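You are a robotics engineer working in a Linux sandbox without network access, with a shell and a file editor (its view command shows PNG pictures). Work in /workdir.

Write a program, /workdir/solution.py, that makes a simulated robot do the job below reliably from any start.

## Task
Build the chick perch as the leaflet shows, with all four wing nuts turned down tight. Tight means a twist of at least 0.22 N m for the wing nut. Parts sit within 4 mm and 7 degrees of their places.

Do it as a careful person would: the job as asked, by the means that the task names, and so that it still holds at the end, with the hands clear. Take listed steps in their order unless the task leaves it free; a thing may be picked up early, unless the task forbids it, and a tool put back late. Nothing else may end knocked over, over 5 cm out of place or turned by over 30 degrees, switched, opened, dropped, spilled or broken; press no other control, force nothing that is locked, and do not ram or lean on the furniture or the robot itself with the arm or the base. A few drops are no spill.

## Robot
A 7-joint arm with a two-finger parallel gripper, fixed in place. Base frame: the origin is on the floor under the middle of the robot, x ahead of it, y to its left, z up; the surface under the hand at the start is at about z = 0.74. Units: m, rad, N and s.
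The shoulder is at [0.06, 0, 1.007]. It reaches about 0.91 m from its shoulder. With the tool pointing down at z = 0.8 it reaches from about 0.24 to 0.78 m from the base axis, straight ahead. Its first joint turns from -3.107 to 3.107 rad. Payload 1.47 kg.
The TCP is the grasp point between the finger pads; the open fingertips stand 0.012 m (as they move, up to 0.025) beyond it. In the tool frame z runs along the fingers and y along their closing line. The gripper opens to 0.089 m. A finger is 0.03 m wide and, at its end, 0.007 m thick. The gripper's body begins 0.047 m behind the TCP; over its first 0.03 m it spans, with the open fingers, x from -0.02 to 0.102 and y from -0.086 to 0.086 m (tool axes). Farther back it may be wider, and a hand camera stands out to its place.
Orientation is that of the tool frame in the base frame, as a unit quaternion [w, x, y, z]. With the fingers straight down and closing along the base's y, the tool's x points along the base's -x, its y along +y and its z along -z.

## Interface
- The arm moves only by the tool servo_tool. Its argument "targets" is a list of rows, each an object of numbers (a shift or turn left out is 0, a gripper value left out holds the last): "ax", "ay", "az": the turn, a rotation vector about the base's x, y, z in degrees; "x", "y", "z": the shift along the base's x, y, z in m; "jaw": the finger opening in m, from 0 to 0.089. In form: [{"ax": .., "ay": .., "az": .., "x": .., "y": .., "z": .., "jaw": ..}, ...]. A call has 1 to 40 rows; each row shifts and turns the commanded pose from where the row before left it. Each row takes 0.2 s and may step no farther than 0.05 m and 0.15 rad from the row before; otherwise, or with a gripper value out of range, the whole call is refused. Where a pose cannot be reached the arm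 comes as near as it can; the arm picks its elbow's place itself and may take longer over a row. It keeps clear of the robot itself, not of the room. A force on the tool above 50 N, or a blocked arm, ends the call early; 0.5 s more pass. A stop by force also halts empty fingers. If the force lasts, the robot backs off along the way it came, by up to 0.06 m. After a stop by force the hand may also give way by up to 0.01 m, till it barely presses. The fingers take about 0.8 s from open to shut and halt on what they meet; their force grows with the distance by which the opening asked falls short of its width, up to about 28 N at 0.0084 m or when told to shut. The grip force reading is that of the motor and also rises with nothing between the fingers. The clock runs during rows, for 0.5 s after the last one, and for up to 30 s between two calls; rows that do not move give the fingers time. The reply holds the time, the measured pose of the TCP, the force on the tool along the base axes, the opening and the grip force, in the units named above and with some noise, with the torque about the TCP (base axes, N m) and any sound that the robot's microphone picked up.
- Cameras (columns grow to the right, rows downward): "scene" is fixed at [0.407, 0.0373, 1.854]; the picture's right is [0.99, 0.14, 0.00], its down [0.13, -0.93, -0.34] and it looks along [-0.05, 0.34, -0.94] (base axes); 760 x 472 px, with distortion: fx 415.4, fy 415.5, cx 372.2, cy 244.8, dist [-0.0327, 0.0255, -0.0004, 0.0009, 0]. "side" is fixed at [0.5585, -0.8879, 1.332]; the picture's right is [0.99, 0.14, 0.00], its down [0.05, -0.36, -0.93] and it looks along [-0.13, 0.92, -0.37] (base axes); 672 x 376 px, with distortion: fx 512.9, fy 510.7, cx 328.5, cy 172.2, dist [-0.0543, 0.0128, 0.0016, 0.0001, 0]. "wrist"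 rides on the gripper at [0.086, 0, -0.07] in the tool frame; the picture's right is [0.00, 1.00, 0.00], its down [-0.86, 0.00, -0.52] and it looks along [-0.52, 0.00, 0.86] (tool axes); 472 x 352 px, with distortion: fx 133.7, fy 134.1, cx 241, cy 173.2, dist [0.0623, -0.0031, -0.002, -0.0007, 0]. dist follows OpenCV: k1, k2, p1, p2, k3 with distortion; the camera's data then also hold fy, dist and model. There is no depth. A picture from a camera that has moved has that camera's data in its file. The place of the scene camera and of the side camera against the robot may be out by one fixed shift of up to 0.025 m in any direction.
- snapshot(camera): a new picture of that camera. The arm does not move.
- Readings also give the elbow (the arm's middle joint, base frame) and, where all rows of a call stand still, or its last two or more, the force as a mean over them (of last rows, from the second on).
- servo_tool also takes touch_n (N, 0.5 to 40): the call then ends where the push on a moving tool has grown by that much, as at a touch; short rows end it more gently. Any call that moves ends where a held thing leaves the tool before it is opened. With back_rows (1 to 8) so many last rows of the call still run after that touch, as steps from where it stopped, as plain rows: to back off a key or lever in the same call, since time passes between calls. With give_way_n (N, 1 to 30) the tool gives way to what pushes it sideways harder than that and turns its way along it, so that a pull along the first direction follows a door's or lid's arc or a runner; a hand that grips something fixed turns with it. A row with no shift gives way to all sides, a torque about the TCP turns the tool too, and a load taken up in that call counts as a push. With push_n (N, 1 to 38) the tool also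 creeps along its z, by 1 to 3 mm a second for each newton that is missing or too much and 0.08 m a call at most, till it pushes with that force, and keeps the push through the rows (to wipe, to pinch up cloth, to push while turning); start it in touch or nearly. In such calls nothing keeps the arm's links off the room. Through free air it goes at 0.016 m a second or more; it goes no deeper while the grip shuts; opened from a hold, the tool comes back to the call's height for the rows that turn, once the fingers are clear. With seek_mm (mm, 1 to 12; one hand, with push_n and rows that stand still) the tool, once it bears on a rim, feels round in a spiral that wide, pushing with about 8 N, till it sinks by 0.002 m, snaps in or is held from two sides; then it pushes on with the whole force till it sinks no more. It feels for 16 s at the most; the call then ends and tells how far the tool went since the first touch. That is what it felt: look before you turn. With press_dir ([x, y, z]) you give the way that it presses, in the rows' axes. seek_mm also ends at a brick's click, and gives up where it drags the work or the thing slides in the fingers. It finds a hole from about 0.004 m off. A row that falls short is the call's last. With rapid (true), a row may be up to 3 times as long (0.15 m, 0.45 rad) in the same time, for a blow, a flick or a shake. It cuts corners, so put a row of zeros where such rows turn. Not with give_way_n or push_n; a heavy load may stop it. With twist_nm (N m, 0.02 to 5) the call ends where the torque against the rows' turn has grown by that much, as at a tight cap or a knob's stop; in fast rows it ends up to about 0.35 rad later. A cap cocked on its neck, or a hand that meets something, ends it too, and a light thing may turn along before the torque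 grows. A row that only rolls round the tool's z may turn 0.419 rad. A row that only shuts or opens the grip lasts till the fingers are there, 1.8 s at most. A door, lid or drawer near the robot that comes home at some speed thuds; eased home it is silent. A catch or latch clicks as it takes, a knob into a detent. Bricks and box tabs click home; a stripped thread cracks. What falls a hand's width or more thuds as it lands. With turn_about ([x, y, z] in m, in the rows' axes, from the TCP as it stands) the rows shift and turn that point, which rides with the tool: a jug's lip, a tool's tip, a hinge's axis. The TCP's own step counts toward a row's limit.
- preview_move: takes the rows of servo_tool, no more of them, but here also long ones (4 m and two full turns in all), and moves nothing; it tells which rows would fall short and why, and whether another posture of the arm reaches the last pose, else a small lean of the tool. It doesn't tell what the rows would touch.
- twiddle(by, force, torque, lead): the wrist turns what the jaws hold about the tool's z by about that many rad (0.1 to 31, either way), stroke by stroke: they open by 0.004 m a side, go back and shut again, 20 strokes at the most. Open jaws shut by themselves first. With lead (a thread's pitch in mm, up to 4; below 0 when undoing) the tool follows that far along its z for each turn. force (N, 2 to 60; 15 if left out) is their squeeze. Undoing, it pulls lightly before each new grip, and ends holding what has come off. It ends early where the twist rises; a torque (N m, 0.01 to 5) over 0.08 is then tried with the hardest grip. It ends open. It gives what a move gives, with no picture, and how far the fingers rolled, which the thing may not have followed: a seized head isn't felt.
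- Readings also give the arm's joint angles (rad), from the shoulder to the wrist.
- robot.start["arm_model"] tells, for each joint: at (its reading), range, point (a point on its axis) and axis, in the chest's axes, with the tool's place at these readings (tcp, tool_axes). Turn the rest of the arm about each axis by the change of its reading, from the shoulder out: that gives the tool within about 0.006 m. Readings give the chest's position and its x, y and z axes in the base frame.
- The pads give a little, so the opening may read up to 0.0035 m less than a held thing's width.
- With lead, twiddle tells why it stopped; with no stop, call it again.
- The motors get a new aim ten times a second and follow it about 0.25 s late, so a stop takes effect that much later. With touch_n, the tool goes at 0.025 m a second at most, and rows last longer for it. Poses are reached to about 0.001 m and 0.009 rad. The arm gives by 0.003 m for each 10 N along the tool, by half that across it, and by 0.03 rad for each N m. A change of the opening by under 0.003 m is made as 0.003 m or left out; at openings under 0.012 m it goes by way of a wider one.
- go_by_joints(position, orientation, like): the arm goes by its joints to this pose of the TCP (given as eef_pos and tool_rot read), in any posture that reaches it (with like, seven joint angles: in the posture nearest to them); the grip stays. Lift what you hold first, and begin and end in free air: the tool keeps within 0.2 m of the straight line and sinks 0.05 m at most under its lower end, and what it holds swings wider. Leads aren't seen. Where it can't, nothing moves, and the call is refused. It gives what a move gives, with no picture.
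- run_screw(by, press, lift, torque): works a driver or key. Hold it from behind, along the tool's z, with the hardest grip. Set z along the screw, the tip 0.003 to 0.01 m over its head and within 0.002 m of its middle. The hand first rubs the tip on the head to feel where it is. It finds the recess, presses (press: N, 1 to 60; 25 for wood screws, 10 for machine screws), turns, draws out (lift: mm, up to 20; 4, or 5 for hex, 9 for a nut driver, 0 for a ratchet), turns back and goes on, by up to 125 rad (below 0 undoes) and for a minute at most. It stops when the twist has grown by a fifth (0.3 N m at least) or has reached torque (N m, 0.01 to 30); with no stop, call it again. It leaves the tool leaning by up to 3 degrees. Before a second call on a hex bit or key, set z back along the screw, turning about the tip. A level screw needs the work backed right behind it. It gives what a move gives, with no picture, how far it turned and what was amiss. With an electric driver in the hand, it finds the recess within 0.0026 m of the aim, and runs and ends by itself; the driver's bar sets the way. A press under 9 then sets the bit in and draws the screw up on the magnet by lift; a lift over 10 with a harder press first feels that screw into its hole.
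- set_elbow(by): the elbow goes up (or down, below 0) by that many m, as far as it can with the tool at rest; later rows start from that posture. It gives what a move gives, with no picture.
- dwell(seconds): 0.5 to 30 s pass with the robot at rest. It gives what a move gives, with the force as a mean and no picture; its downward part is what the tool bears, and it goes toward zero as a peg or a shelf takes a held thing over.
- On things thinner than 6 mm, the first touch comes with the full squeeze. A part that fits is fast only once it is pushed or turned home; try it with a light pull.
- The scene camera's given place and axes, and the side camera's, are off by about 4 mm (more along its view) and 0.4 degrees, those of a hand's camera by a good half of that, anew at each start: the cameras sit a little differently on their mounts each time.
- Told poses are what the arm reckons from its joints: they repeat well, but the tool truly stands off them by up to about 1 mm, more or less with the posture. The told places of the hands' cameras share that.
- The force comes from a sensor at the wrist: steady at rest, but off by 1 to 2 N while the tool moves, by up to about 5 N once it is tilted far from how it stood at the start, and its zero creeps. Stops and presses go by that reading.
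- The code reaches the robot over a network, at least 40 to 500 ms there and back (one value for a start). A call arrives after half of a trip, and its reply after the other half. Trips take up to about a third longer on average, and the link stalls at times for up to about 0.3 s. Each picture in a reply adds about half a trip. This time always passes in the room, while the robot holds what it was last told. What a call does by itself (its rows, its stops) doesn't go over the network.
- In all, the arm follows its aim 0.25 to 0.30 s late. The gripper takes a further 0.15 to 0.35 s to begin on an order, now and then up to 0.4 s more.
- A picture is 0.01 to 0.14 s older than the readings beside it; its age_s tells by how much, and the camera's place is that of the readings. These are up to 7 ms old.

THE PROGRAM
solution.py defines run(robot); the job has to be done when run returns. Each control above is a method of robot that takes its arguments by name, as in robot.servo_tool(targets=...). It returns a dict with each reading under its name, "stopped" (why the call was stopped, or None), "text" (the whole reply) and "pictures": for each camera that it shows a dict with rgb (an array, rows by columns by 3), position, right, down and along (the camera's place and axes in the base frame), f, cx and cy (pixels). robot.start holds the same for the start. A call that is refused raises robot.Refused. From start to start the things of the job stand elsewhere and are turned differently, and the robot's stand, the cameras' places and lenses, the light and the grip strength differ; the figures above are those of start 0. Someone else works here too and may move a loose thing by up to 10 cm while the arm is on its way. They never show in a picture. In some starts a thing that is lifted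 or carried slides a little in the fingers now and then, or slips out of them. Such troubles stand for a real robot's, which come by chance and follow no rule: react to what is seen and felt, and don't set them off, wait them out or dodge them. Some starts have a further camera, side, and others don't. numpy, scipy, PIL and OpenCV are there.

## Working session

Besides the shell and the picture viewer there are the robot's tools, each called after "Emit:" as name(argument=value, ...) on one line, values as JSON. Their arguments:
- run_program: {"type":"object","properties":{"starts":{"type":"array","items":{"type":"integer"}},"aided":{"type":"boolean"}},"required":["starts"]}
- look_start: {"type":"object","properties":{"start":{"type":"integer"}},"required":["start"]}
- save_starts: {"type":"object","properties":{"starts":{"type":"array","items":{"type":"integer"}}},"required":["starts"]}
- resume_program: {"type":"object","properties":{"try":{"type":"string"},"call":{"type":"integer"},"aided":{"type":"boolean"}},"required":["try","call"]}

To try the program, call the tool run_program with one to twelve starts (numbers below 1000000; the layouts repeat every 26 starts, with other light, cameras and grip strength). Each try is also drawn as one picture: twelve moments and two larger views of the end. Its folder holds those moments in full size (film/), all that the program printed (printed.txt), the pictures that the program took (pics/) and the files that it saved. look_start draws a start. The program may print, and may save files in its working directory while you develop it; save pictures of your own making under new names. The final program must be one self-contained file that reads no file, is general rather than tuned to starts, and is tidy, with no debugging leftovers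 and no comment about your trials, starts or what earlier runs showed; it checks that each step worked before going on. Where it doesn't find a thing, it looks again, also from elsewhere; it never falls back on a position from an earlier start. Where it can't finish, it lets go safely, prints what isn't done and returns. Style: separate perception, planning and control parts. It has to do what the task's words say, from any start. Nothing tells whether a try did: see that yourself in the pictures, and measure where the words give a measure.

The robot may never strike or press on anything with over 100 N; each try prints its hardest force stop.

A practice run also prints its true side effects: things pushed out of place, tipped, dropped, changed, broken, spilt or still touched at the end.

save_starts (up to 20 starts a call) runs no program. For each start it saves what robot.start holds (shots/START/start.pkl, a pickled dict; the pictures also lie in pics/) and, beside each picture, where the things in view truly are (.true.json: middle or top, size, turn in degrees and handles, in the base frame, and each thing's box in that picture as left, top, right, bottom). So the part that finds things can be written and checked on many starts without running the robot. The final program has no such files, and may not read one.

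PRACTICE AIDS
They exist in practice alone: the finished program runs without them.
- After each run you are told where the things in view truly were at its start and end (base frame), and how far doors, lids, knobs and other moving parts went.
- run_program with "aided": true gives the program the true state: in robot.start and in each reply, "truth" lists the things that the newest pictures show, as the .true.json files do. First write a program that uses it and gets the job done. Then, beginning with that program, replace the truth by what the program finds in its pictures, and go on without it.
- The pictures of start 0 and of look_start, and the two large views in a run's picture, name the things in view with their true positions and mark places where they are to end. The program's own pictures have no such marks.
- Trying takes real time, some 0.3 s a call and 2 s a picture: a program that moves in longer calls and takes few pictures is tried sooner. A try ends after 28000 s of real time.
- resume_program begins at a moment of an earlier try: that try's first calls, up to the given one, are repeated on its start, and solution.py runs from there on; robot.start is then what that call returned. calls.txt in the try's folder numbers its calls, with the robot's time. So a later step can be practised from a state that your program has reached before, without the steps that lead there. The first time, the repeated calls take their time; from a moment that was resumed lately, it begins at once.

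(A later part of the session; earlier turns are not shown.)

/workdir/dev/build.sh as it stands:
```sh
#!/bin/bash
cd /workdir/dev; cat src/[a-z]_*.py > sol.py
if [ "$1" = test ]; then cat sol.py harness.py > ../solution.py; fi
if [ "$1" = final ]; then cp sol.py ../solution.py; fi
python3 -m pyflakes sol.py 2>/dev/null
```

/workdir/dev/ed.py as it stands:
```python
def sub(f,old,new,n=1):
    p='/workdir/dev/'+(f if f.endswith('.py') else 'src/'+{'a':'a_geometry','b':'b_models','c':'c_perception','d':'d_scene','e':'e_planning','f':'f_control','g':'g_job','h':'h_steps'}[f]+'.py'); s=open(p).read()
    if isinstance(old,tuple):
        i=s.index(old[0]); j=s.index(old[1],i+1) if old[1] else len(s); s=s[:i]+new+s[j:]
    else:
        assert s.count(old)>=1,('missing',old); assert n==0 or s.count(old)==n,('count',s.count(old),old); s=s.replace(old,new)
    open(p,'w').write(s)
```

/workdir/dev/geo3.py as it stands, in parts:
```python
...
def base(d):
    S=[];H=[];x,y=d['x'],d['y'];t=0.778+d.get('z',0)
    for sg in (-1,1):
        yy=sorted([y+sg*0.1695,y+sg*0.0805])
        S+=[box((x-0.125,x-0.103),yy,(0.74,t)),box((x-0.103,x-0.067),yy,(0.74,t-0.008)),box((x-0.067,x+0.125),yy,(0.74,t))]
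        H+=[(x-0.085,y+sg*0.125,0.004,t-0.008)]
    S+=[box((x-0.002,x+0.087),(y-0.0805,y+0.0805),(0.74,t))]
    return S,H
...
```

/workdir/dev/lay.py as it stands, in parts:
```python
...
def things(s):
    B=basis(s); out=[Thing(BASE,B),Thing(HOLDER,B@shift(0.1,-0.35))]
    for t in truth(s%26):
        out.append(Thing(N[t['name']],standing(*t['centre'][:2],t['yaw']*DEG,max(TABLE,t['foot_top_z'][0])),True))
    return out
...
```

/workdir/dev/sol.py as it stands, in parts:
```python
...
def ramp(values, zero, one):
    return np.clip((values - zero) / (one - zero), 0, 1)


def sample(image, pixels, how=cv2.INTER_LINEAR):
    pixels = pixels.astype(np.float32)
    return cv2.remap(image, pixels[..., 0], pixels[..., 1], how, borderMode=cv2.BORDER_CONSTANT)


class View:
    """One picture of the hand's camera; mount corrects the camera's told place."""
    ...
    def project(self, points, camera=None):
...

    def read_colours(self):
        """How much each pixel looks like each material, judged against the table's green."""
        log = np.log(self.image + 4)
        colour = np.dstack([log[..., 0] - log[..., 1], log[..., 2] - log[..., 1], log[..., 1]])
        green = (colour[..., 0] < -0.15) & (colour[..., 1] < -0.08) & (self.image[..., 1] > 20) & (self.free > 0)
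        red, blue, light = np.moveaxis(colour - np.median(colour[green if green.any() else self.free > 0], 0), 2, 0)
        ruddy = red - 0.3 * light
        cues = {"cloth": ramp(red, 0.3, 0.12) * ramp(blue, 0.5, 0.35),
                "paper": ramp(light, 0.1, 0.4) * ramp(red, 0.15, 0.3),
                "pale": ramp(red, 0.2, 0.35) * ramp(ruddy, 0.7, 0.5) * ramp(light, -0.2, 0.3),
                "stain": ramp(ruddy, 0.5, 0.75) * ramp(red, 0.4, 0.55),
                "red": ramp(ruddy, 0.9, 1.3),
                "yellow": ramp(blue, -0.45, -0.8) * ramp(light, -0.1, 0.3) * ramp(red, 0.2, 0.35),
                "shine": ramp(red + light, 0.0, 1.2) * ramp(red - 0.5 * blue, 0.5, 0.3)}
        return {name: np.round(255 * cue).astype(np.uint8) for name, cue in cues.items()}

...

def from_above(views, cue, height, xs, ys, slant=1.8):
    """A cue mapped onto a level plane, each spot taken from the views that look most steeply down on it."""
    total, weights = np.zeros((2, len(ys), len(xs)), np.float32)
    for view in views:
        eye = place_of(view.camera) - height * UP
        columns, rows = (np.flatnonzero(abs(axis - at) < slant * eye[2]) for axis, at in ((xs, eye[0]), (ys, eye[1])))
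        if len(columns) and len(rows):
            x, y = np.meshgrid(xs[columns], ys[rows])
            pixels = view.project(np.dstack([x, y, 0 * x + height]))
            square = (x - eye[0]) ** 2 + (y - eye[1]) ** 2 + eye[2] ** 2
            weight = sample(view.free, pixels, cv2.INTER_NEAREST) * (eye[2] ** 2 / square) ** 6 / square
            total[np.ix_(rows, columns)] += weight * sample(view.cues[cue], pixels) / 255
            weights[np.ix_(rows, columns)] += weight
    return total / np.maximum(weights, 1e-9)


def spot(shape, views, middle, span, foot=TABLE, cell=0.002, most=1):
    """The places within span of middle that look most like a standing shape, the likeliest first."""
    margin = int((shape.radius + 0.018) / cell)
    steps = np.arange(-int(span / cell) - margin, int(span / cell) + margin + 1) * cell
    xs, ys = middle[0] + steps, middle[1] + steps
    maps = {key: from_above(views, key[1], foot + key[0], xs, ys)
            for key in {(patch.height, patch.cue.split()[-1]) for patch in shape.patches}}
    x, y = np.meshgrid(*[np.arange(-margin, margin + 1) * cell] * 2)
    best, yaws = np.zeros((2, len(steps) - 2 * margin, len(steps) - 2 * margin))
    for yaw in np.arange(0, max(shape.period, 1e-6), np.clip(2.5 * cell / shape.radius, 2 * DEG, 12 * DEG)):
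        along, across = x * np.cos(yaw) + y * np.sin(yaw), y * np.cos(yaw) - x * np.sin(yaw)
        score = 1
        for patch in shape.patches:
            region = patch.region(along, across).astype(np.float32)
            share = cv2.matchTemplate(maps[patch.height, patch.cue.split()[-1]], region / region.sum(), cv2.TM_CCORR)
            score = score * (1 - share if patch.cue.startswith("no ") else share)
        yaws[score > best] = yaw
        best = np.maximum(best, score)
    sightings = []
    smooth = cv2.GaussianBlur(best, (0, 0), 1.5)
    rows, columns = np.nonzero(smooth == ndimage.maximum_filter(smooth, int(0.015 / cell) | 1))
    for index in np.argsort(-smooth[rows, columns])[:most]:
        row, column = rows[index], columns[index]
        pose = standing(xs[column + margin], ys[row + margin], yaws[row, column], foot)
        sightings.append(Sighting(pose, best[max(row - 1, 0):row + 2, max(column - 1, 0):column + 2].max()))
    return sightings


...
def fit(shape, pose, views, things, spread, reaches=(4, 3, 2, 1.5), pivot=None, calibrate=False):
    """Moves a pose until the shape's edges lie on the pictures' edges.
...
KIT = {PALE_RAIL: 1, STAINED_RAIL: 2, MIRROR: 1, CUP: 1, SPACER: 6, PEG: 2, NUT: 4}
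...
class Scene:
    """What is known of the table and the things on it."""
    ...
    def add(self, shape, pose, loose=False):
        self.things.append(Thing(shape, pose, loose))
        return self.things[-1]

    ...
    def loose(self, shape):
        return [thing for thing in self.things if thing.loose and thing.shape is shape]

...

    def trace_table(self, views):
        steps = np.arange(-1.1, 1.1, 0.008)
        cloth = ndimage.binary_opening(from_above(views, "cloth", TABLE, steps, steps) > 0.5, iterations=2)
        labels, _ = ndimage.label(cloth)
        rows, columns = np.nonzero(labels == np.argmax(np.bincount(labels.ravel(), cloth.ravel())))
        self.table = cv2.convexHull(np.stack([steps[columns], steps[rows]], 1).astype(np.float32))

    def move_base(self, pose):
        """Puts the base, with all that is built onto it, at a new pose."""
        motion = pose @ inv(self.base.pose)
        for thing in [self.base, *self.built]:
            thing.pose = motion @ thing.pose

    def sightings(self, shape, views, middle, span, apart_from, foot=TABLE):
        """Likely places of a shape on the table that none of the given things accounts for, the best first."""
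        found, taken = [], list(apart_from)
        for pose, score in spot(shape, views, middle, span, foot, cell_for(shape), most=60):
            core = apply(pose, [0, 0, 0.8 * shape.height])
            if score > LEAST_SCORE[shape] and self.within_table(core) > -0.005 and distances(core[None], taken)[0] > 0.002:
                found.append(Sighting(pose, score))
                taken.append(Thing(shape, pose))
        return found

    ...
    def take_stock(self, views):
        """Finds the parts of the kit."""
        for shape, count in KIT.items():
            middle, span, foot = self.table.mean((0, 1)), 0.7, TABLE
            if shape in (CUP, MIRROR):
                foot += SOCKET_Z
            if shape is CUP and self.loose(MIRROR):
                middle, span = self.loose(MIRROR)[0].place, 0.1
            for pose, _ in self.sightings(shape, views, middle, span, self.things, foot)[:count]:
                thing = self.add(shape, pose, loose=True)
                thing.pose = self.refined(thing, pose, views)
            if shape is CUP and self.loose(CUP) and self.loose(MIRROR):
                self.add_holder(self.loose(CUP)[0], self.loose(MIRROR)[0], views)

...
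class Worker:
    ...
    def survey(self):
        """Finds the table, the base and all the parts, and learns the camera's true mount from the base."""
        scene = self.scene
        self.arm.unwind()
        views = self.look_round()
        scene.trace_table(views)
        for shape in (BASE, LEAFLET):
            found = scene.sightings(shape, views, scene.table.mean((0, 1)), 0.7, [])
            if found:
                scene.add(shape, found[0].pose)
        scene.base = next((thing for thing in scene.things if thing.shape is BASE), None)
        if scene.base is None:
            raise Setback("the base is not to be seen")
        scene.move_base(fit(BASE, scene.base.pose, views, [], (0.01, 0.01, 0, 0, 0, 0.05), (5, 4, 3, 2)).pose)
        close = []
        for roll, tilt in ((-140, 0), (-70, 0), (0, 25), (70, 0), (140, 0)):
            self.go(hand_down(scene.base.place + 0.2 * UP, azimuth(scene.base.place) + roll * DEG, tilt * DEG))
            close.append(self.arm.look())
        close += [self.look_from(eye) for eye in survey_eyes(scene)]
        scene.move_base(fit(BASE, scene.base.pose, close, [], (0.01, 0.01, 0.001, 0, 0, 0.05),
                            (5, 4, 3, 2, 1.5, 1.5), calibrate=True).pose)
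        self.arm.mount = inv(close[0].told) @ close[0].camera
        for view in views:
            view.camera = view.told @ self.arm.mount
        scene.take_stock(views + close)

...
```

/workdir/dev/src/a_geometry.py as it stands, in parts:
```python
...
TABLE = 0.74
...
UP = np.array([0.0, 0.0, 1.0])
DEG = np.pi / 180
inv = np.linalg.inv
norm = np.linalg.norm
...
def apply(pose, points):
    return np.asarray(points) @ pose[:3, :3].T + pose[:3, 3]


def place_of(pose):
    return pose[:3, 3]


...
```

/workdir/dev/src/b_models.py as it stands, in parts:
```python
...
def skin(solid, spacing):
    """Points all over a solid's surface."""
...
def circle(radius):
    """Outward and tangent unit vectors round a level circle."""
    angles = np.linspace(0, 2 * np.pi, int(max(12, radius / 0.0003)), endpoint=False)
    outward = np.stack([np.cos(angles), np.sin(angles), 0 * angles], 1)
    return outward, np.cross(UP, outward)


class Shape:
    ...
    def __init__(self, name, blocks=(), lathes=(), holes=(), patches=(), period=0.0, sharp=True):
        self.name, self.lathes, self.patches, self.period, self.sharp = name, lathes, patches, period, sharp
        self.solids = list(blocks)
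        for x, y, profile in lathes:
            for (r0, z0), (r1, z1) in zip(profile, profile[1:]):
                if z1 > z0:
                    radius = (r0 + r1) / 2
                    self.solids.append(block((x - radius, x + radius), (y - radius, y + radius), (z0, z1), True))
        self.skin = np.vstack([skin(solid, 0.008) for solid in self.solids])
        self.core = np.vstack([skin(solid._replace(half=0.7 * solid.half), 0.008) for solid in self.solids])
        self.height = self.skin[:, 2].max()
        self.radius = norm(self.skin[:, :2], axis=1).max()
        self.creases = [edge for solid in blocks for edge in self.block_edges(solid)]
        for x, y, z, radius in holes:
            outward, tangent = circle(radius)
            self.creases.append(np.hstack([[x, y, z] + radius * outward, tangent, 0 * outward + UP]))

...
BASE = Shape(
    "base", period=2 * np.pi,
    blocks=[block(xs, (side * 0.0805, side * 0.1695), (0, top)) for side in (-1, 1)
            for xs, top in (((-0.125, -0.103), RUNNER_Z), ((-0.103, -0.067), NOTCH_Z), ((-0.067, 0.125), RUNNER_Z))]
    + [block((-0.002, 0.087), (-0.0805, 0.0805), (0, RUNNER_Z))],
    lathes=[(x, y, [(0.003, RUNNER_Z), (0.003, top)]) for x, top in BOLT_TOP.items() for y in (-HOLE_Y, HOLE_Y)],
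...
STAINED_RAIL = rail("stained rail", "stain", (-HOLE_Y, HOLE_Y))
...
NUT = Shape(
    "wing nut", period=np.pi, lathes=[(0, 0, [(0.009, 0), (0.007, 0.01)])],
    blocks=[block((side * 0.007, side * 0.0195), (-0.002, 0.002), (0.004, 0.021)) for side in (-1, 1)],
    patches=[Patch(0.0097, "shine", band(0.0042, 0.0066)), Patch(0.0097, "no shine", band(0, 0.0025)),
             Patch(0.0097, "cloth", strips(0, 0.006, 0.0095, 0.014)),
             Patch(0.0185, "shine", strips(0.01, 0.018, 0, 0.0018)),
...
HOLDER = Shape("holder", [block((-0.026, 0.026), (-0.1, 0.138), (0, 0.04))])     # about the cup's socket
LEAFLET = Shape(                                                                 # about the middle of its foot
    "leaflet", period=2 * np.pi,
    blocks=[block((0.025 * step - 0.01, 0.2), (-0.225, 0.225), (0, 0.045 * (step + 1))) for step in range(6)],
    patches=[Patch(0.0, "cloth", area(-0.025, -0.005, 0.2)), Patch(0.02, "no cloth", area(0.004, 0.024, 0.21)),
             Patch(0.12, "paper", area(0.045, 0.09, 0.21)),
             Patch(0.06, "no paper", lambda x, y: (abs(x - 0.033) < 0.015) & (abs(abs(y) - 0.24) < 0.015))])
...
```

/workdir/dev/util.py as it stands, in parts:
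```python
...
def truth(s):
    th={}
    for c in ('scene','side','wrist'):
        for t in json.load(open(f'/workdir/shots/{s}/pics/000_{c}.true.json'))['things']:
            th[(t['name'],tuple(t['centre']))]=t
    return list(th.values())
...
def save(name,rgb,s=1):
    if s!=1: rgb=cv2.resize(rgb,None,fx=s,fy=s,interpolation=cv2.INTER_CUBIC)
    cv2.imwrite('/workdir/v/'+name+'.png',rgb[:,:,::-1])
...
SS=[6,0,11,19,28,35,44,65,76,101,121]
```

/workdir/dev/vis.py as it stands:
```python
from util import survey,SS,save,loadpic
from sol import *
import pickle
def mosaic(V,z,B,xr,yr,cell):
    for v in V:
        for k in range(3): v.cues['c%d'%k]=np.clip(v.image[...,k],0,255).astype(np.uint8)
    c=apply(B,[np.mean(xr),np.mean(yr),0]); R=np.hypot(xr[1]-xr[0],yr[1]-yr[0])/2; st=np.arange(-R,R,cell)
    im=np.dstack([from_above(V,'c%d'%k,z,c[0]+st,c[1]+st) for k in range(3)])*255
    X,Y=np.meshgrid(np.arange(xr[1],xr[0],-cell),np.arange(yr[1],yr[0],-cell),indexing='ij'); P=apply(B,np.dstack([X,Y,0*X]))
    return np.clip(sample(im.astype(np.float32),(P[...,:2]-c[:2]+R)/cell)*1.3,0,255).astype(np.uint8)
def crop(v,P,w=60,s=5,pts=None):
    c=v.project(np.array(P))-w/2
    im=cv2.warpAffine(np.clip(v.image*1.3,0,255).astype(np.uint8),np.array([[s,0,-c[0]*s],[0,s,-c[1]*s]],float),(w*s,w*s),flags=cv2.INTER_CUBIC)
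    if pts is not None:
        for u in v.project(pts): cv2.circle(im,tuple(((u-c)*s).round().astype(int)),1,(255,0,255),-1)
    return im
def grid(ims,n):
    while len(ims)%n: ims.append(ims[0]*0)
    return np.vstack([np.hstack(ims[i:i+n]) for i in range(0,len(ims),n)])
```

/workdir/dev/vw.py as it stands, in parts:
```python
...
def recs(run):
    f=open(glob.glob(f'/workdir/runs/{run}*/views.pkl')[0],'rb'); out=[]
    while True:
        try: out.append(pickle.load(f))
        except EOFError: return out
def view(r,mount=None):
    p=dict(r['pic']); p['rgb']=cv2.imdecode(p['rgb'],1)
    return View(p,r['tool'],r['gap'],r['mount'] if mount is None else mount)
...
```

View /workdir/v/a.png

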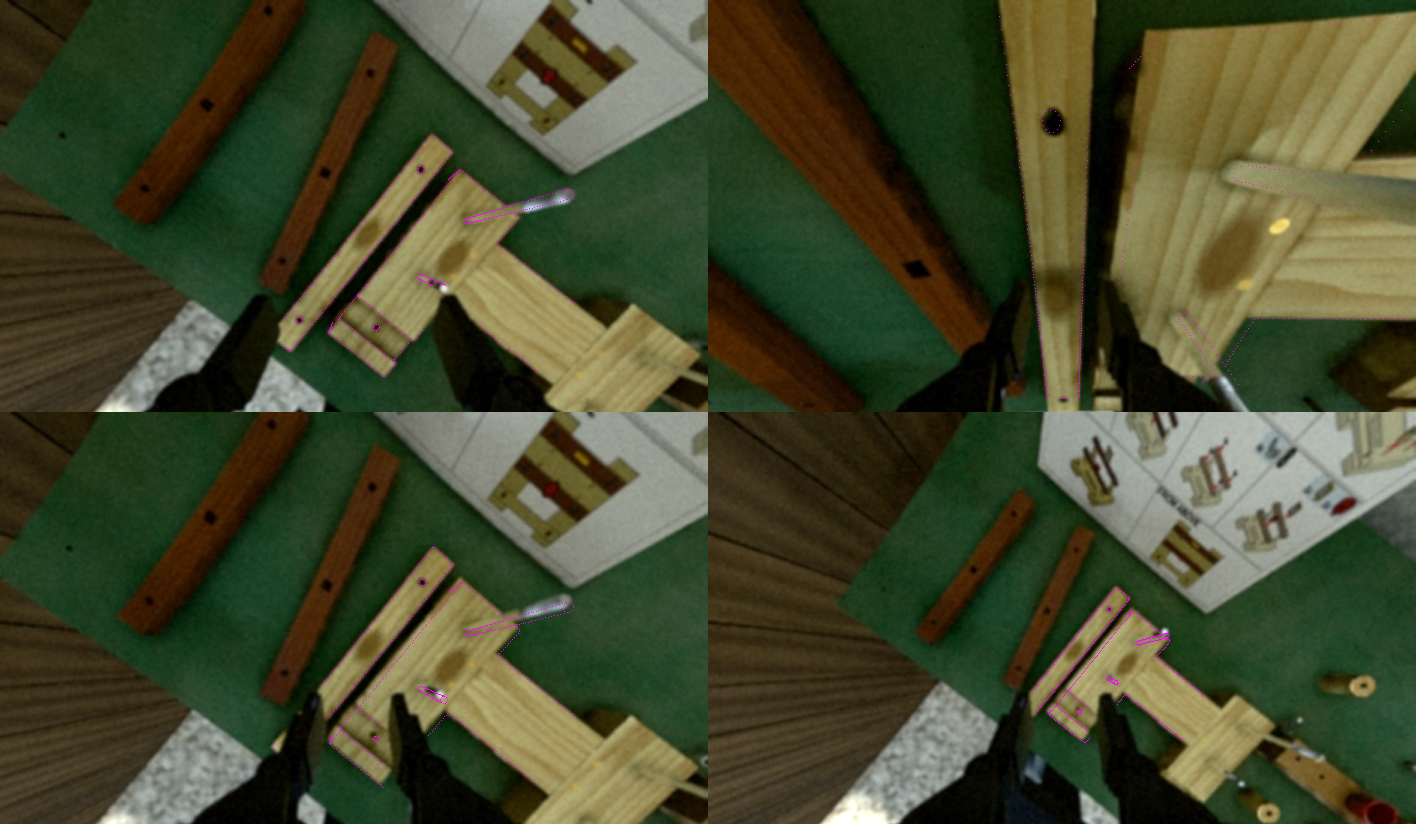

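```bash
cd /workdir/dev; grep -v "^      #\|view" ../runs/023_start20/log.txt | head -42 | cut -c1-150; grep -n "twist_nm': 0.4" ../runs/023_start1/log.txt ../runs/021*/log.txt | sed -E 's/ +/ /g' | cut -c1-220
```

```text
  > survey t=0
    spot base [0.89]
    spot leaflet [0.72, 0.43, 0.39, 0.35, 0.37, 0.31]
    fit base 6 score 0.54 moved [-1.7 -0.9 -0. ] [ 0.  -0.   0.3] 
    fit base 24 score 0.65 moved [-2.1 -5.3  0.5] [-0.  -0.  -0.3] 
    spot pale rail [0.8]
    fit pale rail 30 score 0.92 moved [-2.2  2.6  0.4] [-0.  -0.   0.7] err[ 0.9 -0.7  0.9] yaw-0.6 tilt0
    spot stained rail []
    spot mirror [0.88]
    fit mirror 30 score 0.57 moved [-0.5  1.5 -0.1] [0. 0. 0.] err[ 0.3 -0.6  0.4] yaw0.0 tilt0
    spot cup [0.57]
    fit cup 30 score 0.41 moved [ 1.4 -5.6 -0.3] [-0.  0.  0.] err[-0.3  0.8  0.2] yaw0.0 tilt0
    fit holder 30 score 0.52 moved [ 1.3 -1.3  0. ] [ 0.  -0.  -0.5] 
    spot spacer [0.8, 0.69, 0.69, 0.61, 0.53, 0.55]
    fit spacer 30 score 0.75 moved [ 0.5  0.5 -0.3] [0. 0. 0.] err[ 1.3 -0.6  0.2] yaw0.0 tilt0
    fit spacer 30 score 0.83 moved [0.3 0.5 0.1] [ 0. -0.  0.] err[ 1.  -0.6  0.6] yaw0.0 tilt0
    fit spacer 30 score 0.81 moved [ 1.  -0.6 -0.2] [-0. -0.  0.] err[ 0.7 -0.6  0.3] yaw0.0 tilt0
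    fit spacer 30 score 0.81 moved [-0.3  0.1 -0.2] [-0. -0.  0.] err[ 0.5 -1.   0.3] yaw0.0 tilt0
    fit spacer 30 score 0.84 moved [-0.1 -0.1  0.2] [ 0. -0.  0.] err[ 0.6 -0.1  0.7] yaw0.0 tilt0
    fit spacer 30 score 0.76 moved [ 1.  -0.1 -0.3] [0. 0. 0.] err[ 1.8 -0.2  0.2] yaw0.0 tilt0
    spot peg [0.98, 0.75, 0.66, 0.66, 0.57, 0.57, 0.54, 0.55]
    fit peg 30 score 0.53 moved [-1.3 -1.  -0. ] [-0.  0. -0.] err[ 0.5 -0.1  0.5] yaw0.0 tilt0
    fit peg 30 score 0.12 moved [-1.  -0.6 -0. ] [ 0. -0. -0.] notruth
    spot wing nut [0.3, 0.24, 0.25, 0.14]
    fit wing nut 30 score 0.58 moved [-0.5  0.1  0.1] [ 0.  -0.   1.1] err[ 0.9 -1.1  0.6] yaw-0.3 tilt0
    fit wing nut 30 score 0.55 moved [ 0.9 -0.2 -0.1] [-0.  -0.   3.8] notruth
    fit wing nut 30 score 0.57 moved [ 0.3  0.5 -0. ] [-0.   0.   3.3] err[1.9 0.5 0.5] yaw1.2 tilt0
    fit wing nut 30 score 0.53 moved [ 0.7  0.4 -0.1] [-0. -0. -0.] err[ 1.4 -0.   0.4] yaw-0.1 tilt0
  > lay_pale_rail t=133
  > present pale rail base    t=133
    grasp cost 0.8 open 40 lean 0
  > take pale rail   t=133
  > look_again pale rail t=133
    spot pale rail [0.79]
    fit pale rail 1 score 1.00 moved [-2.8 -0.   0.1] [ 0.   0.  -0.4] err[ 1.1 -0.7  1. ] yaw-0.4 tilt0
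    grasp cost 0.8 open 40 lean 0
    fit pale rail 2 score 0.95 moved [ 0.  -0.3  0.1] [ 0.   0.  -0.1] err[ 1.1 -1.   1.1] yaw-0.5 tilt0
    fit pale rail 1 score 0.95 moved [ 0.3 -0.   0.1] [ 0.  0. -0.] err[ 1.4 -1.1  1.3] yaw-0.5 tilt0
!! SETBACK the hand met something on its way to the pale rail
  > lay_pale_rail t=162
  > present pale rail base    t=162
    grasp cost 1.0 open 40 lean 0
../runs/023_start1/log.txt:629: #354 servo 30 [ 0. 0. 0. -60.] {'twist_nm': 0.4} -> [465.1 24.9 872.8] F [0.3, -0.3, 1.0] T [0.02, 0.0, -0.12] g 0.0141 q [ 2 -4 2 0 72] stopped in row 18: the torque grew by the amount as
../runs/023_start1/log.txt:677: #387 servo 30 [ 0. 0. 0. -60.] {'twist_nm': 0.4} -> [464.8 275.3 872.1] F [0.0, 0.0, 1.3] T [0.06, 0.01, 0.01] g 0.0143 q [32 10 3 -1 79] stopped in row 17: the torque grew by the amount a
../runs/023_start1/log.txt:798: #454 servo 30 [ 0. 0. 0. -60.] {'twist_nm': 0.4} -> [549.4 24.8 917.4] F [0.1, -0.2, 1.3] T [-0.01, 0.01, -0.17] g 0.0143 q [-10 7 14 -2 80] stopped in row 18: the torque grew by the amoun
../runs/023_start1/log.txt:881: #507 servo 30 [ 0. 0. 0. -60.] {'twist_nm': 0.4} -> [548.7 275.6 917.8] F [0.4, 0.7, 1.6] T [-0.05, -0.01, 0.05] g 0.0143 q [28 19 2 -1 77] stopped in row 17: the torque grew by the amount
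```

```bash
cd /workdir/dev; cat > t1.py <<'E'
from vw import *
R=recs(sys.argv[1]); V=[view(r,R[31]['mount']) for r in R[:30]]
sc=Scene(); sc.trace_table(V[:6]); print(sc.table.reshape(-1,2).round(2).tolist())
st=np.arange(-.5,1.1,.003)
for v in V:
    for k in range(3): v.cues['c%d'%k]=np.clip(v.image[...,k],0,255).astype(np.uint8)
im=(np.dstack([from_above(V,'c%d'%k,TABLE+.019,st,st) for k in range(3)])*255*1.4).clip(0,255).astype(np.uint8)
cv2.polylines(im,[((sc.table+.5)/.003).astype(np.int32)],True,(255,0,255))
for v in V: cv2.circle(im,tuple(((place_of(v.camera)[:2]+.5)/.003).astype(int)),2,(255,255,0))
cl=(from_above(V[:6],'cloth',TABLE,st,st)*255).astype(np.uint8); s2=(from_above(V,'stain',TABLE+.019,st,st)*255).astype(np.uint8)
save('a',np.hstack([im,np.dstack([s2,cl,cl*0])])[::-1],1.3)
print([(round(float(s.score),2),place_of(s.pose).round(3)) for s in spot(STAINED_RAIL,V,sc.table.mean((0,1)),.7,cell=.003,most=4)], sc.table.mean((0,1)))
E
python3 t1.py 023_start20
```

```text
[[0.9599999785423279, 0.09000000357627869], [0.9599999785423279, 0.11999999731779099], [0.949999988079071, 0.12999999523162842], [0.6800000071525574, 0.4000000059604645], [0.6700000166893005, 0.4099999964237213], [0.5199999809265137, 0.3799999952316284], [0.4399999976158142, 0.36000001430511475], [0.4399999976158142, 0.36000001430511475], [0.4300000071525574, 0.3499999940395355], [0.23999999463558197, -0.1599999964237213], [0.23999999463558197, -0.1599999964237213], [0.25, -0.5], [0.25999999046325684, -0.5099999904632568], [0.27000001072883606, -0.5199999809265137], [0.47999998927116394, -0.5199999809265137], [0.7799999713897705, -0.5199999809265137], [0.9200000166893005, -0.5199999809265137], [0.9200000166893005, -0.5099999904632568], [0.9399999976158142, -0.49000000953674316], [0.9599999785423279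, -0.4000000059604645]]
[(0.78, array([0.494, 0.397, 0.74 ])), (0.71, array([0.464, 0.547, 0.74 ])), (0.28, array([ 0.584, -0.263,  0.74 ])), (0.24, array([ 0.581, -0.191,  0.74 ]))] [ 0.61439997 -0.10959999]
```

View /workdir/v/a.png

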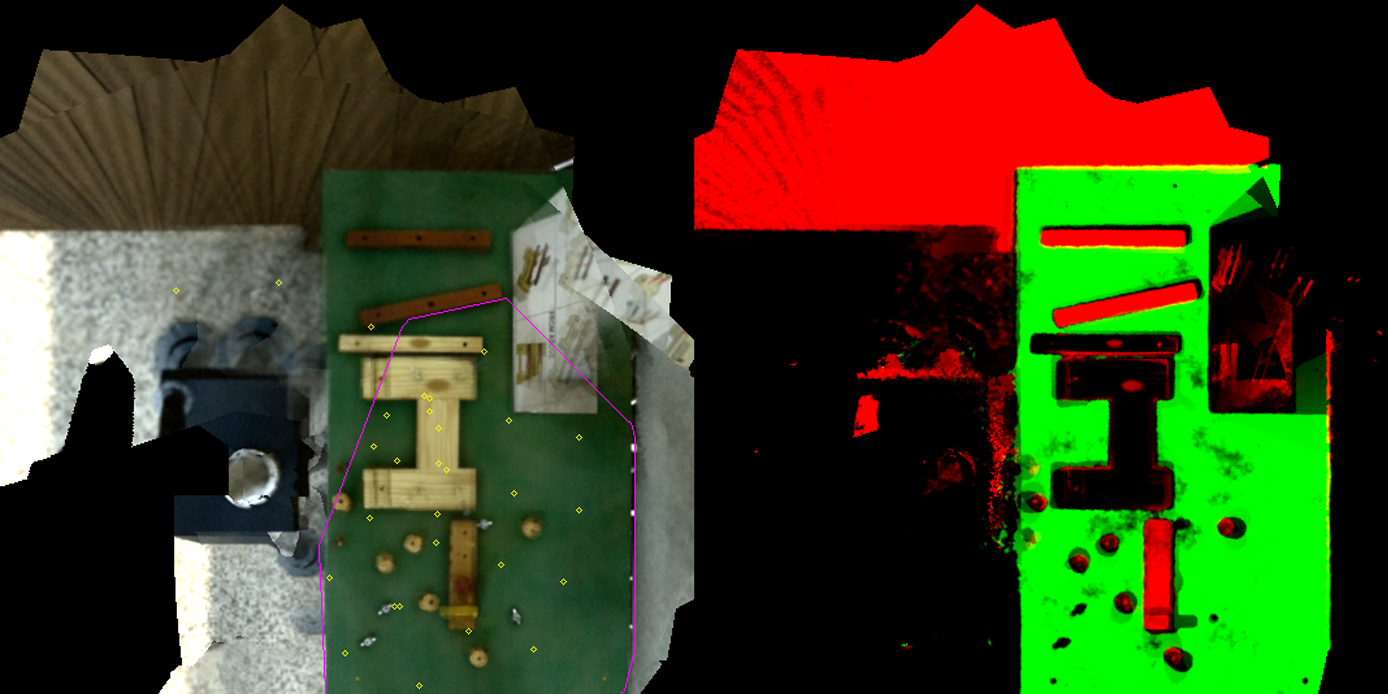

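```bash
cd /workdir/dev; cat lay.py | head -30; python3 - <<'E'
from util import *
import collections
for s in range(26):
    T=truth(s); c=collections.Counter(t['name'] for t in T)
    odd=[(t['name'],t['centre'],t['tilt']) for t in T if t.get('tilt',0)>0]
    pz=sorted(t['centre'][2] for t in T if t['name']=='wooden peg')
    print(s,c['wooden peg'],c['wing nut'],c['round spacer'],pz,odd)
print(set(t['name'] for t in T))
E
```

```text
from util import truth,basepose,save
from sol import *
N={'pale rail':PALE_RAIL,'stained rail':STAINED_RAIL,'round spacer':SPACER,'wooden peg':PEG,'wing nut':NUT,'treat cup':CUP,'small mirror':MIRROR}
def basis(s):
    R,t=basepose(s); B=np.eye(4); B[:3,:3]=R; B[:3,3]=[t[0],t[1],TABLE]; return B
def things(s):
    B=basis(s); out=[Thing(BASE,B),Thing(HOLDER,B@shift(0.1,-0.35))]
    for t in truth(s%26):
        out.append(Thing(N[t['name']],standing(*t['centre'][:2],t['yaw']*DEG,max(TABLE,t['foot_top_z'][0])),True))
    return out
def draw(th,B,sc=330):
    im=np.full((int(0.75*sc),int(1.3*sc),3),255,np.uint8)
    def px(P):
        q=apply(inv(B),P); return np.stack([(0.66-q[...,1])*sc,(0.37-q[...,0])*sc],-1).round().astype(np.int32)
    col={'base':(200,170,90),'pale rail':(220,190,100),'stained rail':(130,50,30),'spacer':(230,160,40),'peg':(0,0,0),'wing nut':(0,0,255),'cup':(255,0,0),'mirror':(0,160,0),'holder':(190,190,190)}
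    for t in th:
        for so in t.shape.solids:
            cv2.fillConvexPoly(im,cv2.convexHull(px(apply(t.pose,skin(so,0.005)))),col.get(t.shape.name,(9,9,9)))
    a=np.linspace(0,7,200)
    for r in (0.2,0.72):
        cv2.polylines(im,[px(SHOULDER+r*np.stack([np.cos(a),np.sin(a),0*a],1))],False,(120,120,255),1)
    cv2.rectangle(im,(0,0),im.shape[1::-1],(0,0,0),1)
    return im
if __name__=='__main__':
    ims=[]
    for s in range(26):
        im=draw(things(s),basis(s),290); cv2.putText(im,str(s),(4,14),0,0.5,(0,0,0)); ims.append(im)
    while len(ims)%4: ims.append(ims[0]*0)
    save('lay',np.vstack([np.hstack(ims[i:i+4]) for i in range(0,len(ims),4)]))
0 2 3 6 [0.765, 0.767] [('wooden peg', [0.519, 0.324, 0.765], 32)]
1 2 3 6 [0.767, 0.77] [('wooden peg', [0.533, -0.123, 0.77], 5)]
2 2 3 6 [0.767, 0.767] []
3 2 3 6 [0.767, 0.767] []
4 2 3 6 [0.767, 0.767] []
5 2 3 6 [0.767, 0.767] []
6 2 3 6 [0.767, 0.767] []
7 2 3 6 [0.767, 0.767] []
8 2 3 6 [0.767, 0.767] []
9 2 3 6 [0.767, 0.767] []
10 2 3 6 [0.767, 0.767] []
11 2 3 6 [0.767, 0.767] []
12 2 3 6 [0.767, 0.767] []
13 2 3 6 [0.767, 0.77] [('wooden peg', [0.647, -0.188, 0.77], 3)]
14 2 3 6 [0.767, 0.767] []
15 2 3 6 [0.767, 0.767] []
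16 2 3 6 [0.767, 0.77] [('wooden peg', [0.558, -0.355, 0.77], 3)]
17 2 3 6 [0.767, 0.767] []
18 2 3 6 [0.767, 0.767] []
19 2 3 6 [0.767, 0.767] []
20 2 3 6 [0.767, 0.767] []
21 2 3 6 [0.767, 0.767] []
22 2 3 6 [0.767, 0.767] []
23 2 3 6 [0.767, 0.767] []
24 2 3 6 [0.767, 0.767] []
25 2 3 6 [0.767, 0.767] []
{'wing nut', 'pale rail', 'treat cup', 'small mirror', 'stained rail', 'round spacer', 'wooden peg'}
```

```bash
cd /workdir/dev; cp -r src src_bak1; for r in 021 023_start1; do awk '/> confirm/{getline;getline;getline; print}' ../runs/$r*/log.txt | sed -E 's/ +/ /g' | cut -c1-110; done; grep -h -A3 "> look_again" ../runs/021*/log.txt ../runs/023_start1/log.txt | grep spot | awk '{printf "%s %s %s; ", $2,$3,$4}'
```

```text
 fit pale rail 1 score 0.93 moved [-0.9 -0.5 -1.3] [0. 0. 0.] err[ 0.8 -1.7 -1.2] yaw-0.0 tilt0
 fit peg 1 score 0.57 moved [-0.5 0.4 1.2] [-0. -0. 0.] err[-1. -2. 1.2] yaw0.0 tilt0
 fit peg 1 score 0.65 moved [-1.1 0.4 2.4] [-0. -0. 0.] err[-0.8 -1.7 1.2] yaw0.0 tilt0
 fit spacer 1 score 0.65 moved [-0.6 1.4 -0.7] [-0. -0. 0.] err[-1.7 -0.1 -1. ] yaw0.0 tilt0
 fit spacer 1 score 0.73 moved [ 0. 0.5 -1.2] [-0. 0. 0.] err[-1.8 -1.9 -1.3] yaw0.0 tilt0
 fit spacer 1 score 0.72 moved [ 0.1 -0.4 -0.1] [-0. -0. 0.] err[-1.3 -1.2 -0.2] yaw0.0 tilt0
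 fit spacer 1 score 0.74 moved [-0.3 0.8 -0.3] [-0. 0. 0.] err[-0.5 -1.5 -0.2] yaw0.0 tilt0
 fit spacer 1 score 0.57 moved [-0.5 -0.1 -0.4] [-0. -0. 0.] err[-0.2 -1.2 -0.4] yaw0.0 tilt0
 fit spacer 1 score 0.69 moved [-0.4 0.6 -0.3] [0. 0. 0.] err[ 0.1 -1.3 -0.3] yaw0.0 tilt0
 fit stained rail 1 score 0.85 moved [ 0.2 0.5 -0. ] [-0. -0. 0.1] err[ 0.4 -1.1 0.1] yaw0.1 tilt0
 fit stained rail 1 score 0.77 moved [-0. 0.7 -0.8] [-0. -0. -0.2] err[-0.3 -0.2 -0.2] yaw-0.2 tilt0
 fit cup 1 score 0.68 moved [-0. -0.2 0.3] [-0. -0. 0.] err[-0.2 -1.8 0.5] yaw0.0 tilt0
 fit mirror 1 score 0.94 moved [-0. 0.2 -1.9] [ 0. -0. -0.3] err[-0.3 0.4 -1.5] yaw-0.2 tilt0
 > set_peg t=208
 > set_peg t=251
 > set_spacer t=301
 > set_spacer t=355
 > set_spacer t=406
 > set_spacer t=442
 > set_spacer t=483
 > set_spacer t=522
 > hang_rail t=560
 > hang_rail t=602
 > screw_nut t=641
 > plug mirror t=1200
 #548 servo 25 [-154.9 -47.9 95.4 107. ] -> [ 395.1 102.3 1090. ] F [-0.35, 0.17, 1.11] T [-0.05, -0.02, 0.01]
pale rail []; pale rail []; pale rail [0.6]; peg [1.0] ; peg [0.86] ; spacer [0.96] ; spacer [0.97] ; spacer [0.99] ; spacer [1.0] ; spacer [0.99] ; spacer [0.97] ; stained rail [0.78]; stained rail [0.57]; wing nut [0.62]; wing nut [0.75]; wing nut [0.72]; wing nut [0.56]; wing nut [0.57]; wing nut []; wing nut [0.8,; wing nut [0.8,; wing nut [0.64]; wing nut [0.36]; wing nut [0.69]; wing nut [0.68]; wing nut [0.7]; cup [0.99] ; mirror [0.99] ; 
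```

```bash
cd /workdir/dev; cat > e1.py <<'E'
from ed import sub
sub('c',('    def read_colours','    def read_colours'[:0] or '        """How much each pixel'),'''    def beside(self, things, height):
        """1 where the picture shows neither the hand nor what the things have above a height."""
        free = self.free.copy()
        for thing in things:
            for points in thing.shape.skins:
                points = apply(thing.pose, points)
                local = apply(inv(self.camera), points[points[:, 2] > height])
                local = local[norm(local[:, :2], axis=1) < 2.4 * local[:, 2]]
                if len(local):
                    corners = np.round(self.project(apply(self.camera, local))).astype(np.int32)
                    cv2.fillConvexPoly(free, cv2.convexHull(corners), 0)
        return free

    def read_colours(self):
''')
sub('b','''        self.skin = np.vstack([skin(solid, 0.008) for solid in self.solids])
''','''        self.skins = [skin(solid, 0.008) for solid in self.solids]
        self.skin = np.vstack(self.skins)
''')
sub('c',('def from_above','    sightings = []'),'''def from_above(views, cue, height, xs, ys, things=(), above=TABLE, slant=1.8):
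    """A cue mapped onto a level plane, and where it was seen: not behind the hand or the things' upper parts.

    Each spot is taken from the views that look most steeply down on it.
    """
    total, weights = np.zeros((2, len(ys), len(xs)), np.float32)
    for view in views:
        eye = place_of(view.camera) - height * UP
        columns, rows = (np.flatnonzero(abs(axis - at) < slant * eye[2]) for axis, at in ((xs, eye[0]), (ys, eye[1])))
        if len(columns) and len(rows):
            x, y = np.meshgrid(xs[columns], ys[rows])
            pixels = view.project(np.dstack([x, y, 0 * x + height]))
            square = (x - eye[0]) ** 2 + (y - eye[1]) ** 2 + eye[2] ** 2
            weight = sample(view.beside(things, above), pixels, cv2.INTER_NEAREST) * (eye[2] ** 2 / square) ** 6 / square
            total[np.ix_(rows, columns)] += weight * sample(view.cues[cue], pixels) / 255
            weights[np.ix_(rows, columns)] += weight
    return total / np.maximum(weights, 1e-9), np.float32(weights > 0)


def spot(shape, views, middle, span, things=(), foot=TABLE, cell=0.002, most=1):
    """The places within span of middle that look most like a standing shape, the likeliest first."""
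    margin = int((shape.radius + 0.018) / cell)
    steps = np.arange(-int(span / cell) - margin, int(span / cell) + margin + 1) * cell
    xs, ys = middle[0] + steps, middle[1] + steps
    maps = {(height, cue): from_above(views, cue.split()[-1], foot + height, xs, ys, things,
                                      TABLE if cue.startswith("no ") else foot + height)
            for height, cue in {patch[:2] for patch in shape.patches}}
    x, y = np.meshgrid(*[np.arange(-margin, margin + 1) * cell] * 2)
    best, yaws = np.zeros((2, len(steps) - 2 * margin, len(steps) - 2 * margin))
    for yaw in np.arange(0, max(shape.period, 1e-6), np.clip(2.5 * cell / shape.radius, 2 * DEG, 12 * DEG)):
        along, across = x * np.cos(yaw) + y * np.sin(yaw), y * np.cos(yaw) - x * np.sin(yaw)
        score = 1
        for patch in shape.patches:
            region = patch.region(along, across).astype(np.float32)
            cue, seen = (cv2.matchTemplate(layer, region / region.sum(), cv2.TM_CCORR) for layer in maps[patch[:2]])
            share = cue / np.maximum(seen, 0.6)
            score = score * (1 - share - 0.3 * ramp(seen, 0.5, 0) if patch.cue.startswith("no ") else share).clip(0)
        yaws[score > best] = yaw
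        best = np.maximum(best, score)
''')
sub('d',('    def trace_table','    def move_base'),'''    def trace_table(self, views):
        """The table is the rectangle round the largest stretch of cloth, taken across the things that lie on it."""
        steps = np.arange(-1.1, 1.1, 0.008)
        cloth = ndimage.binary_opening(from_above(views, "cloth", TABLE, steps, steps)[0] > 0.5, iterations=2)
        labels, _ = ndimage.label(ndimage.binary_dilation(cloth, iterations=8))
        rows, columns = np.nonzero(cloth & (labels == np.argmax(np.bincount(labels.ravel(), cloth.ravel()))))
        self.table = cv2.boxPoints(cv2.minAreaRect(np.stack([steps[columns], steps[rows]], 1).astype(np.float32)))

''')
sub('d','spot(shape, views, middle, span, foot, cell_for','spot(shape, views, middle, span, apart_from, foot, cell_for')
sub('d','self.table.mean((0, 1))','self.table.mean(0)')
sub('g','scene.table.mean((0, 1))','scene.table.mean(0)')
E
python3 e1.py; ./build.sh; cat > t2.py <<'E'
from vw import *
import lay,time
def surv(key):
    if isinstance(key,int):
        vs,B,tr=survey(key); print([t for t,_,_ in vs][:3],len(vs)) if 0 else 0
        return [View(p,T,0.089,np.eye(4)) for tag,T,p in vs],key
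    R=recs(key); n=next(i for i,r in enumerate(R) if any(l for _,_,l in r['things'])); return [view(r,np.eye(4)) for r in R[:n]],int(key.split('start')[1])
def run(key):
    V,s=surv(key); t0=time.time(); sc=Scene(); sc.trace_table(V[:6])
    for shape in (BASE,LEAFLET):
        f=sc.sightings(shape,V[:6],sc.table.mean(0),.7,[])
        if f: sc.add(shape,f[0].pose)
    sc.base=sc.things[1]; sc.move_base(fit(BASE,sc.base.pose,V[:6],[],(0.01,0.01,0,0,0,0.05),(5,4,3,2)).pose)
    sc.move_base(fit(BASE,sc.base.pose,V[6:],[],(0.01,0.01,0.001,0,0,0.05),(5,4,3,2,1.5,1.5),calibrate=True).pose)
    m=inv(V[6].told)@V[6].camera
    for v in V: v.camera=v.told@m
    out=[]; o=sc.sightings
    def s2(shape,*a,**k):
        r=o(shape,*a,**k); n=KIT[shape]
        out.append('%s %d:%s|%s'%(shape.name[:4],len(r[:n]),'%.2f'%min([x.score for x in r[:n]] or [0]),'%.2f'%r[n].score if len(r)>n else '-')); return r
    sc.sightings=s2; sc.take_stock(V)
    miss=[t.shape.name for t in lay.things(s)[2:] if min([norm((t.place-u.place)[:2]) for u in sc.loose(t.shape)] or [1])>0.005]
    T=apply(inv(sc.base.pose),np.c_[sc.table,[TABLE]*4])
    print(key,'  '.join(out),'MISS',miss,T.min(0)[:2].round(2),T.max(0)[:2].round(2),'%.0fs'%(time.time()-t0),flush=True)
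    return sc,V
if __name__=='__main__':
    for k in sys.argv[1:] or ['023_start20','023_start1','021_start6']+SS: run(int(k) if str(k).isdigit() else k)
E
python3 t2.py
```

```text
023_start20 pale 1:0.82|-  stai 2:0.71|0.41  mirr 1:0.88|-  cup 1:0.57|-  spac 6:0.76|0.73  peg 2:1.00|1.00  wing 4:0.14|- MISS ['spacer', 'spacer', 'spacer', 'spacer', 'spacer', 'spacer', 'peg', 'peg'] [-0.23 -0.62] [0.51 0.62] 21s
023_start1 pale 1:0.90|-  stai 2:0.88|-  mirr 1:0.55|-  cup 1:0.82|-  spac 6:0.84|0.84  peg 2:0.96|0.96  wing 4:0.19|0.17 MISS ['spacer', 'spacer', 'spacer', 'spacer', 'spacer', 'spacer', 'peg', 'peg'] [-0.23 -0.62] [0.49 0.61] 24s
021_start6 pale 1:0.98|-  stai 2:0.90|-  mirr 1:0.90|-  cup 1:0.88|-  spac 6:0.87|0.88  peg 2:0.96|0.94  wing 4:0.22|- MISS ['spacer', 'spacer', 'spacer', 'spacer', 'spacer', 'spacer', 'peg', 'peg'] [-0.22 -0.62] [0.5  0.62] 23s
6 pale 1:0.99|-  stai 2:0.79|-  mirr 1:0.82|-  cup 1:0.93|-  spac 6:0.88|0.88  peg 2:0.98|0.94  wing 4:0.30|- MISS ['spacer', 'spacer', 'spacer', 'spacer', 'spacer', 'spacer', 'peg', 'peg'] [-0.23 -0.62] [0.49 0.62] 22s
0 pale 1:0.98|-  stai 2:0.95|-  mirr 1:0.89|-  cup 1:0.83|-  spac 6:0.91|0.91  peg 2:0.98|0.98  wing 4:0.24|0.14 MISS ['spacer', 'spacer', 'spacer', 'spacer', 'spacer', 'spacer', 'peg', 'peg'] [-0.23 -0.62] [0.51 0.63] 22s
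11 pale 1:0.96|-  stai 2:0.90|-  mirr 1:0.88|-  cup 1:0.87|-  spac 6:0.90|0.91  peg 2:0.98|0.97  wing 4:0.24|- MISS ['spacer', 'spacer', 'spacer', 'spacer', 'spacer', 'spacer', 'peg', 'peg'] [-0.22 -0.62] [0.5  0.57] 21s
19 pale 1:0.97|-  stai 2:0.94|-  mirr 1:0.84|-  cup 1:0.91|-  spac 6:0.91|0.91  peg 2:0.98|0.97  wing 4:0.39|- MISS ['spacer', 'spacer', 'spacer', 'spacer', 'spacer', 'spacer', 'peg', 'peg'] [-0.23 -0.61] [0.49 0.62] 23s
28 pale 1:0.98|-  stai 2:0.93|-  mirr 1:0.86|-  cup 1:0.89|-  spac 6:0.87|0.87  peg 2:0.99|0.98  wing 4:0.34|0.16 MISS ['spacer', 'spacer', 'spacer', 'spacer', 'spacer', 'spacer', 'peg', 'peg'] [-0.23 -0.63] [0.49 0.61] 24s
35 pale 1:0.97|-  stai 2:0.79|-  mirr 1:0.80|-  cup 1:0.96|-  spac 6:0.89|0.89  peg 2:0.99|0.99  wing 4:0.31|- MISS ['spacer', 'spacer', 'spacer', 'spacer', 'spacer', 'spacer', 'peg', 'peg'] [-0.42 -0.71] [0.57 0.64] 21s
44 pale 1:0.62|-  stai 2:0.79|-  mirr 1:0.88|-  cup 1:0.92|-  spac 6:0.74|0.52  peg 2:0.98|0.98  wing 4:0.35|- MISS ['pale rail', 'spacer', 'spacer', 'peg', 'peg'] [-0.23 -0.63] [0.5  0.62] 22s
65 pale 1:0.95|-  stai 2:0.93|-  mirr 1:0.96|-  cup 1:0.88|-  spac 6:0.87|0.77  peg 2:0.97|0.97  wing 3:0.34|- MISS ['spacer', 'spacer', 'spacer', 'spacer', 'spacer', 'spacer', 'peg', 'peg'] [-0.23 -0.62] [0.43 0.62] 21s
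76 pale 1:0.89|-  stai 2:0.89|0.42  mirr 1:0.91|-  cup 1:0.80|-  spac 6:0.89|0.84  peg 2:0.97|0.98  wing 4:0.20|- MISS ['spacer', 'spacer', 'spacer', 'spacer', 'spacer', 'spacer', 'peg', 'peg'] [-0.22 -0.62] [0.5  0.62] 22s
101 pale 0:0.00|-  stai 2:0.73|-  mirr 1:0.90|-  cup 1:0.87|-  spac 6:0.77|0.82  peg 2:1.00|1.00  wing 4:0.30|- MISS ['pale rail', 'spacer', 'spacer', 'spacer', 'spacer', 'peg', 'peg'] [-0.22 -0.63] [0.49 0.56] 23s
121 pale 1:0.94|-  stai 2:0.94|-  mirr 1:0.83|-  cup 1:0.84|-  spac 6:0.89|0.89  peg 2:0.99|0.98  wing 4:0.30|- MISS ['spacer', 'spacer', 'spacer', 'spacer', 'spacer', 'spacer', 'peg', 'peg'] [-0.23 -0.63] [0.5  0.54] 23s
```

```bash
cd /workdir/dev; cat > e1.py <<'E'
from ed import sub
sub('c','''    def beside(self, things, height):
        """1 where the picture shows neither the hand nor what the things have above a height."""
        free = self.free.copy()
        for thing in things:
            for points in thing.shape.skins:
                points = apply(thing.pose, points)
                local = apply(inv(self.camera), points[points[:, 2] > height])
''','''    def beside(self, things):
        """1 where the picture shows neither the hand nor any of the things."""
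        free = self.free.copy()
        for thing in things:
            for points in thing.shape.skins:
                local = apply(inv(self.camera) @ thing.pose, points)
''')
sub('c','things=(), above=TABLE, slant','things=(), slant')
sub('c',"not behind the hand or the things' upper parts.","the hand and the things given hide it.")
sub('c','view.beside(things, above)','view.beside(things)')
sub('c','''    maps = {(height, cue): from_above(views, cue.split()[-1], foot + height, xs, ys, things,
                                      TABLE if cue.startswith("no ") else foot + height)
            for height, cue in {patch[:2] for patch in shape.patches}}
''','''    maps = {patch[:2]: from_above(views, patch.cue.split()[-1], foot + patch.height, xs, ys, things) for patch in shape.patches}
''')
sub('d','''        for pose, score in spot(shape, views, middle, span, apart_from, foot''','''        covers = [thing for thing in taken if thing.shape is not HOLDER or shape is NUT]
        for pose, score in spot(shape, views, middle, span, covers, foot''')
E
python3 e1.py; ./build.sh; (python3 t2.py 023_start20 023_start1 021_start6 6 0 11 19 > /tmp/a.txt & python3 t2.py 28 35 44 65 76 101 121 > /tmp/b.txt; wait); cat /tmp/a.txt /tmp/b.txt
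```

```text
023_start20 pale 1:0.82|-  stai 2:0.71|-  mirr 1:0.88|-  cup 1:0.57|-  spac 6:0.54|-  peg 2:0.94|0.76  wing 4:0.14|- MISS [] [-0.23 -0.62] [0.51 0.62] 23s
023_start1 pale 1:0.90|-  stai 2:0.88|-  mirr 1:0.55|-  cup 1:0.82|-  spac 6:0.69|0.46  peg 2:0.80|0.64  wing 4:0.19|0.14 MISS ['peg'] [-0.23 -0.62] [0.49 0.61] 26s
021_start6 pale 1:0.98|-  stai 2:0.90|-  mirr 1:0.90|-  cup 1:0.88|-  spac 6:0.80|-  peg 2:0.91|0.70  wing 4:0.22|- MISS [] [-0.22 -0.62] [0.5  0.62] 29s
6 pale 1:0.99|-  stai 2:0.79|-  mirr 1:0.82|-  cup 1:0.93|-  spac 6:0.84|-  peg 2:0.94|0.88  wing 4:0.30|- MISS [] [-0.23 -0.62] [0.49 0.62] 23s
0 pale 1:0.98|-  stai 2:0.95|-  mirr 1:0.89|-  cup 1:0.83|-  spac 6:0.65|-  peg 2:0.65|0.62  wing 4:0.24|0.14 MISS ['peg'] [-0.23 -0.62] [0.51 0.63] 24s
11 pale 1:0.96|-  stai 2:0.90|-  mirr 1:0.88|-  cup 1:0.87|-  spac 6:0.70|-  peg 2:0.89|0.70  wing 4:0.24|0.14 MISS [] [-0.22 -0.62] [0.5  0.57] 24s
19 pale 1:0.97|-  stai 2:0.94|-  mirr 1:0.84|-  cup 1:0.91|-  spac 6:0.81|-  peg 2:0.95|0.61  wing 4:0.39|- MISS [] [-0.23 -0.61] [0.49 0.62] 24s
28 pale 1:0.98|-  stai 2:0.93|-  mirr 1:0.86|-  cup 1:0.89|-  spac 6:0.76|-  peg 2:0.91|0.79  wing 4:0.34|0.16 MISS ['peg'] [-0.23 -0.63] [0.49 0.61] 23s
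35 pale 1:0.97|-  stai 2:0.79|-  mirr 1:0.80|-  cup 1:0.96|-  spac 6:0.71|-  peg 2:0.97|0.76  wing 4:0.31|- MISS [] [-0.42 -0.71] [0.57 0.64] 24s
44 pale 1:0.62|-  stai 2:0.79|-  mirr 1:0.88|-  cup 1:0.92|-  spac 6:0.79|-  peg 2:0.93|0.76  wing 4:0.35|- MISS ['pale rail'] [-0.23 -0.63] [0.5  0.62] 25s
65 pale 1:0.95|-  stai 2:0.93|-  mirr 1:0.96|-  cup 1:0.88|-  spac 5:0.76|-  peg 2:0.87|0.73  wing 4:0.12|- MISS ['spacer', 'peg'] [-0.23 -0.62] [0.43 0.62] 24s
76 pale 1:0.89|-  stai 2:0.89|-  mirr 1:0.91|-  cup 1:0.80|-  spac 6:0.50|-  peg 2:0.74|0.71  wing 4:0.20|- MISS [] [-0.22 -0.62] [0.5  0.62] 23s
101 pale 0:0.00|-  stai 2:0.73|-  mirr 1:0.90|-  cup 1:0.87|-  spac 6:0.82|-  peg 2:0.88|0.59  wing 4:0.30|0.13 MISS ['pale rail'] [-0.22 -0.63] [0.49 0.56] 24s
121 pale 1:0.94|-  stai 2:0.94|-  mirr 1:0.83|-  cup 1:0.84|-  spac 6:0.78|-  peg 2:0.97|0.92  wing 4:0.30|- MISS [] [-0.23 -0.63] [0.5  0.54] 25s
```

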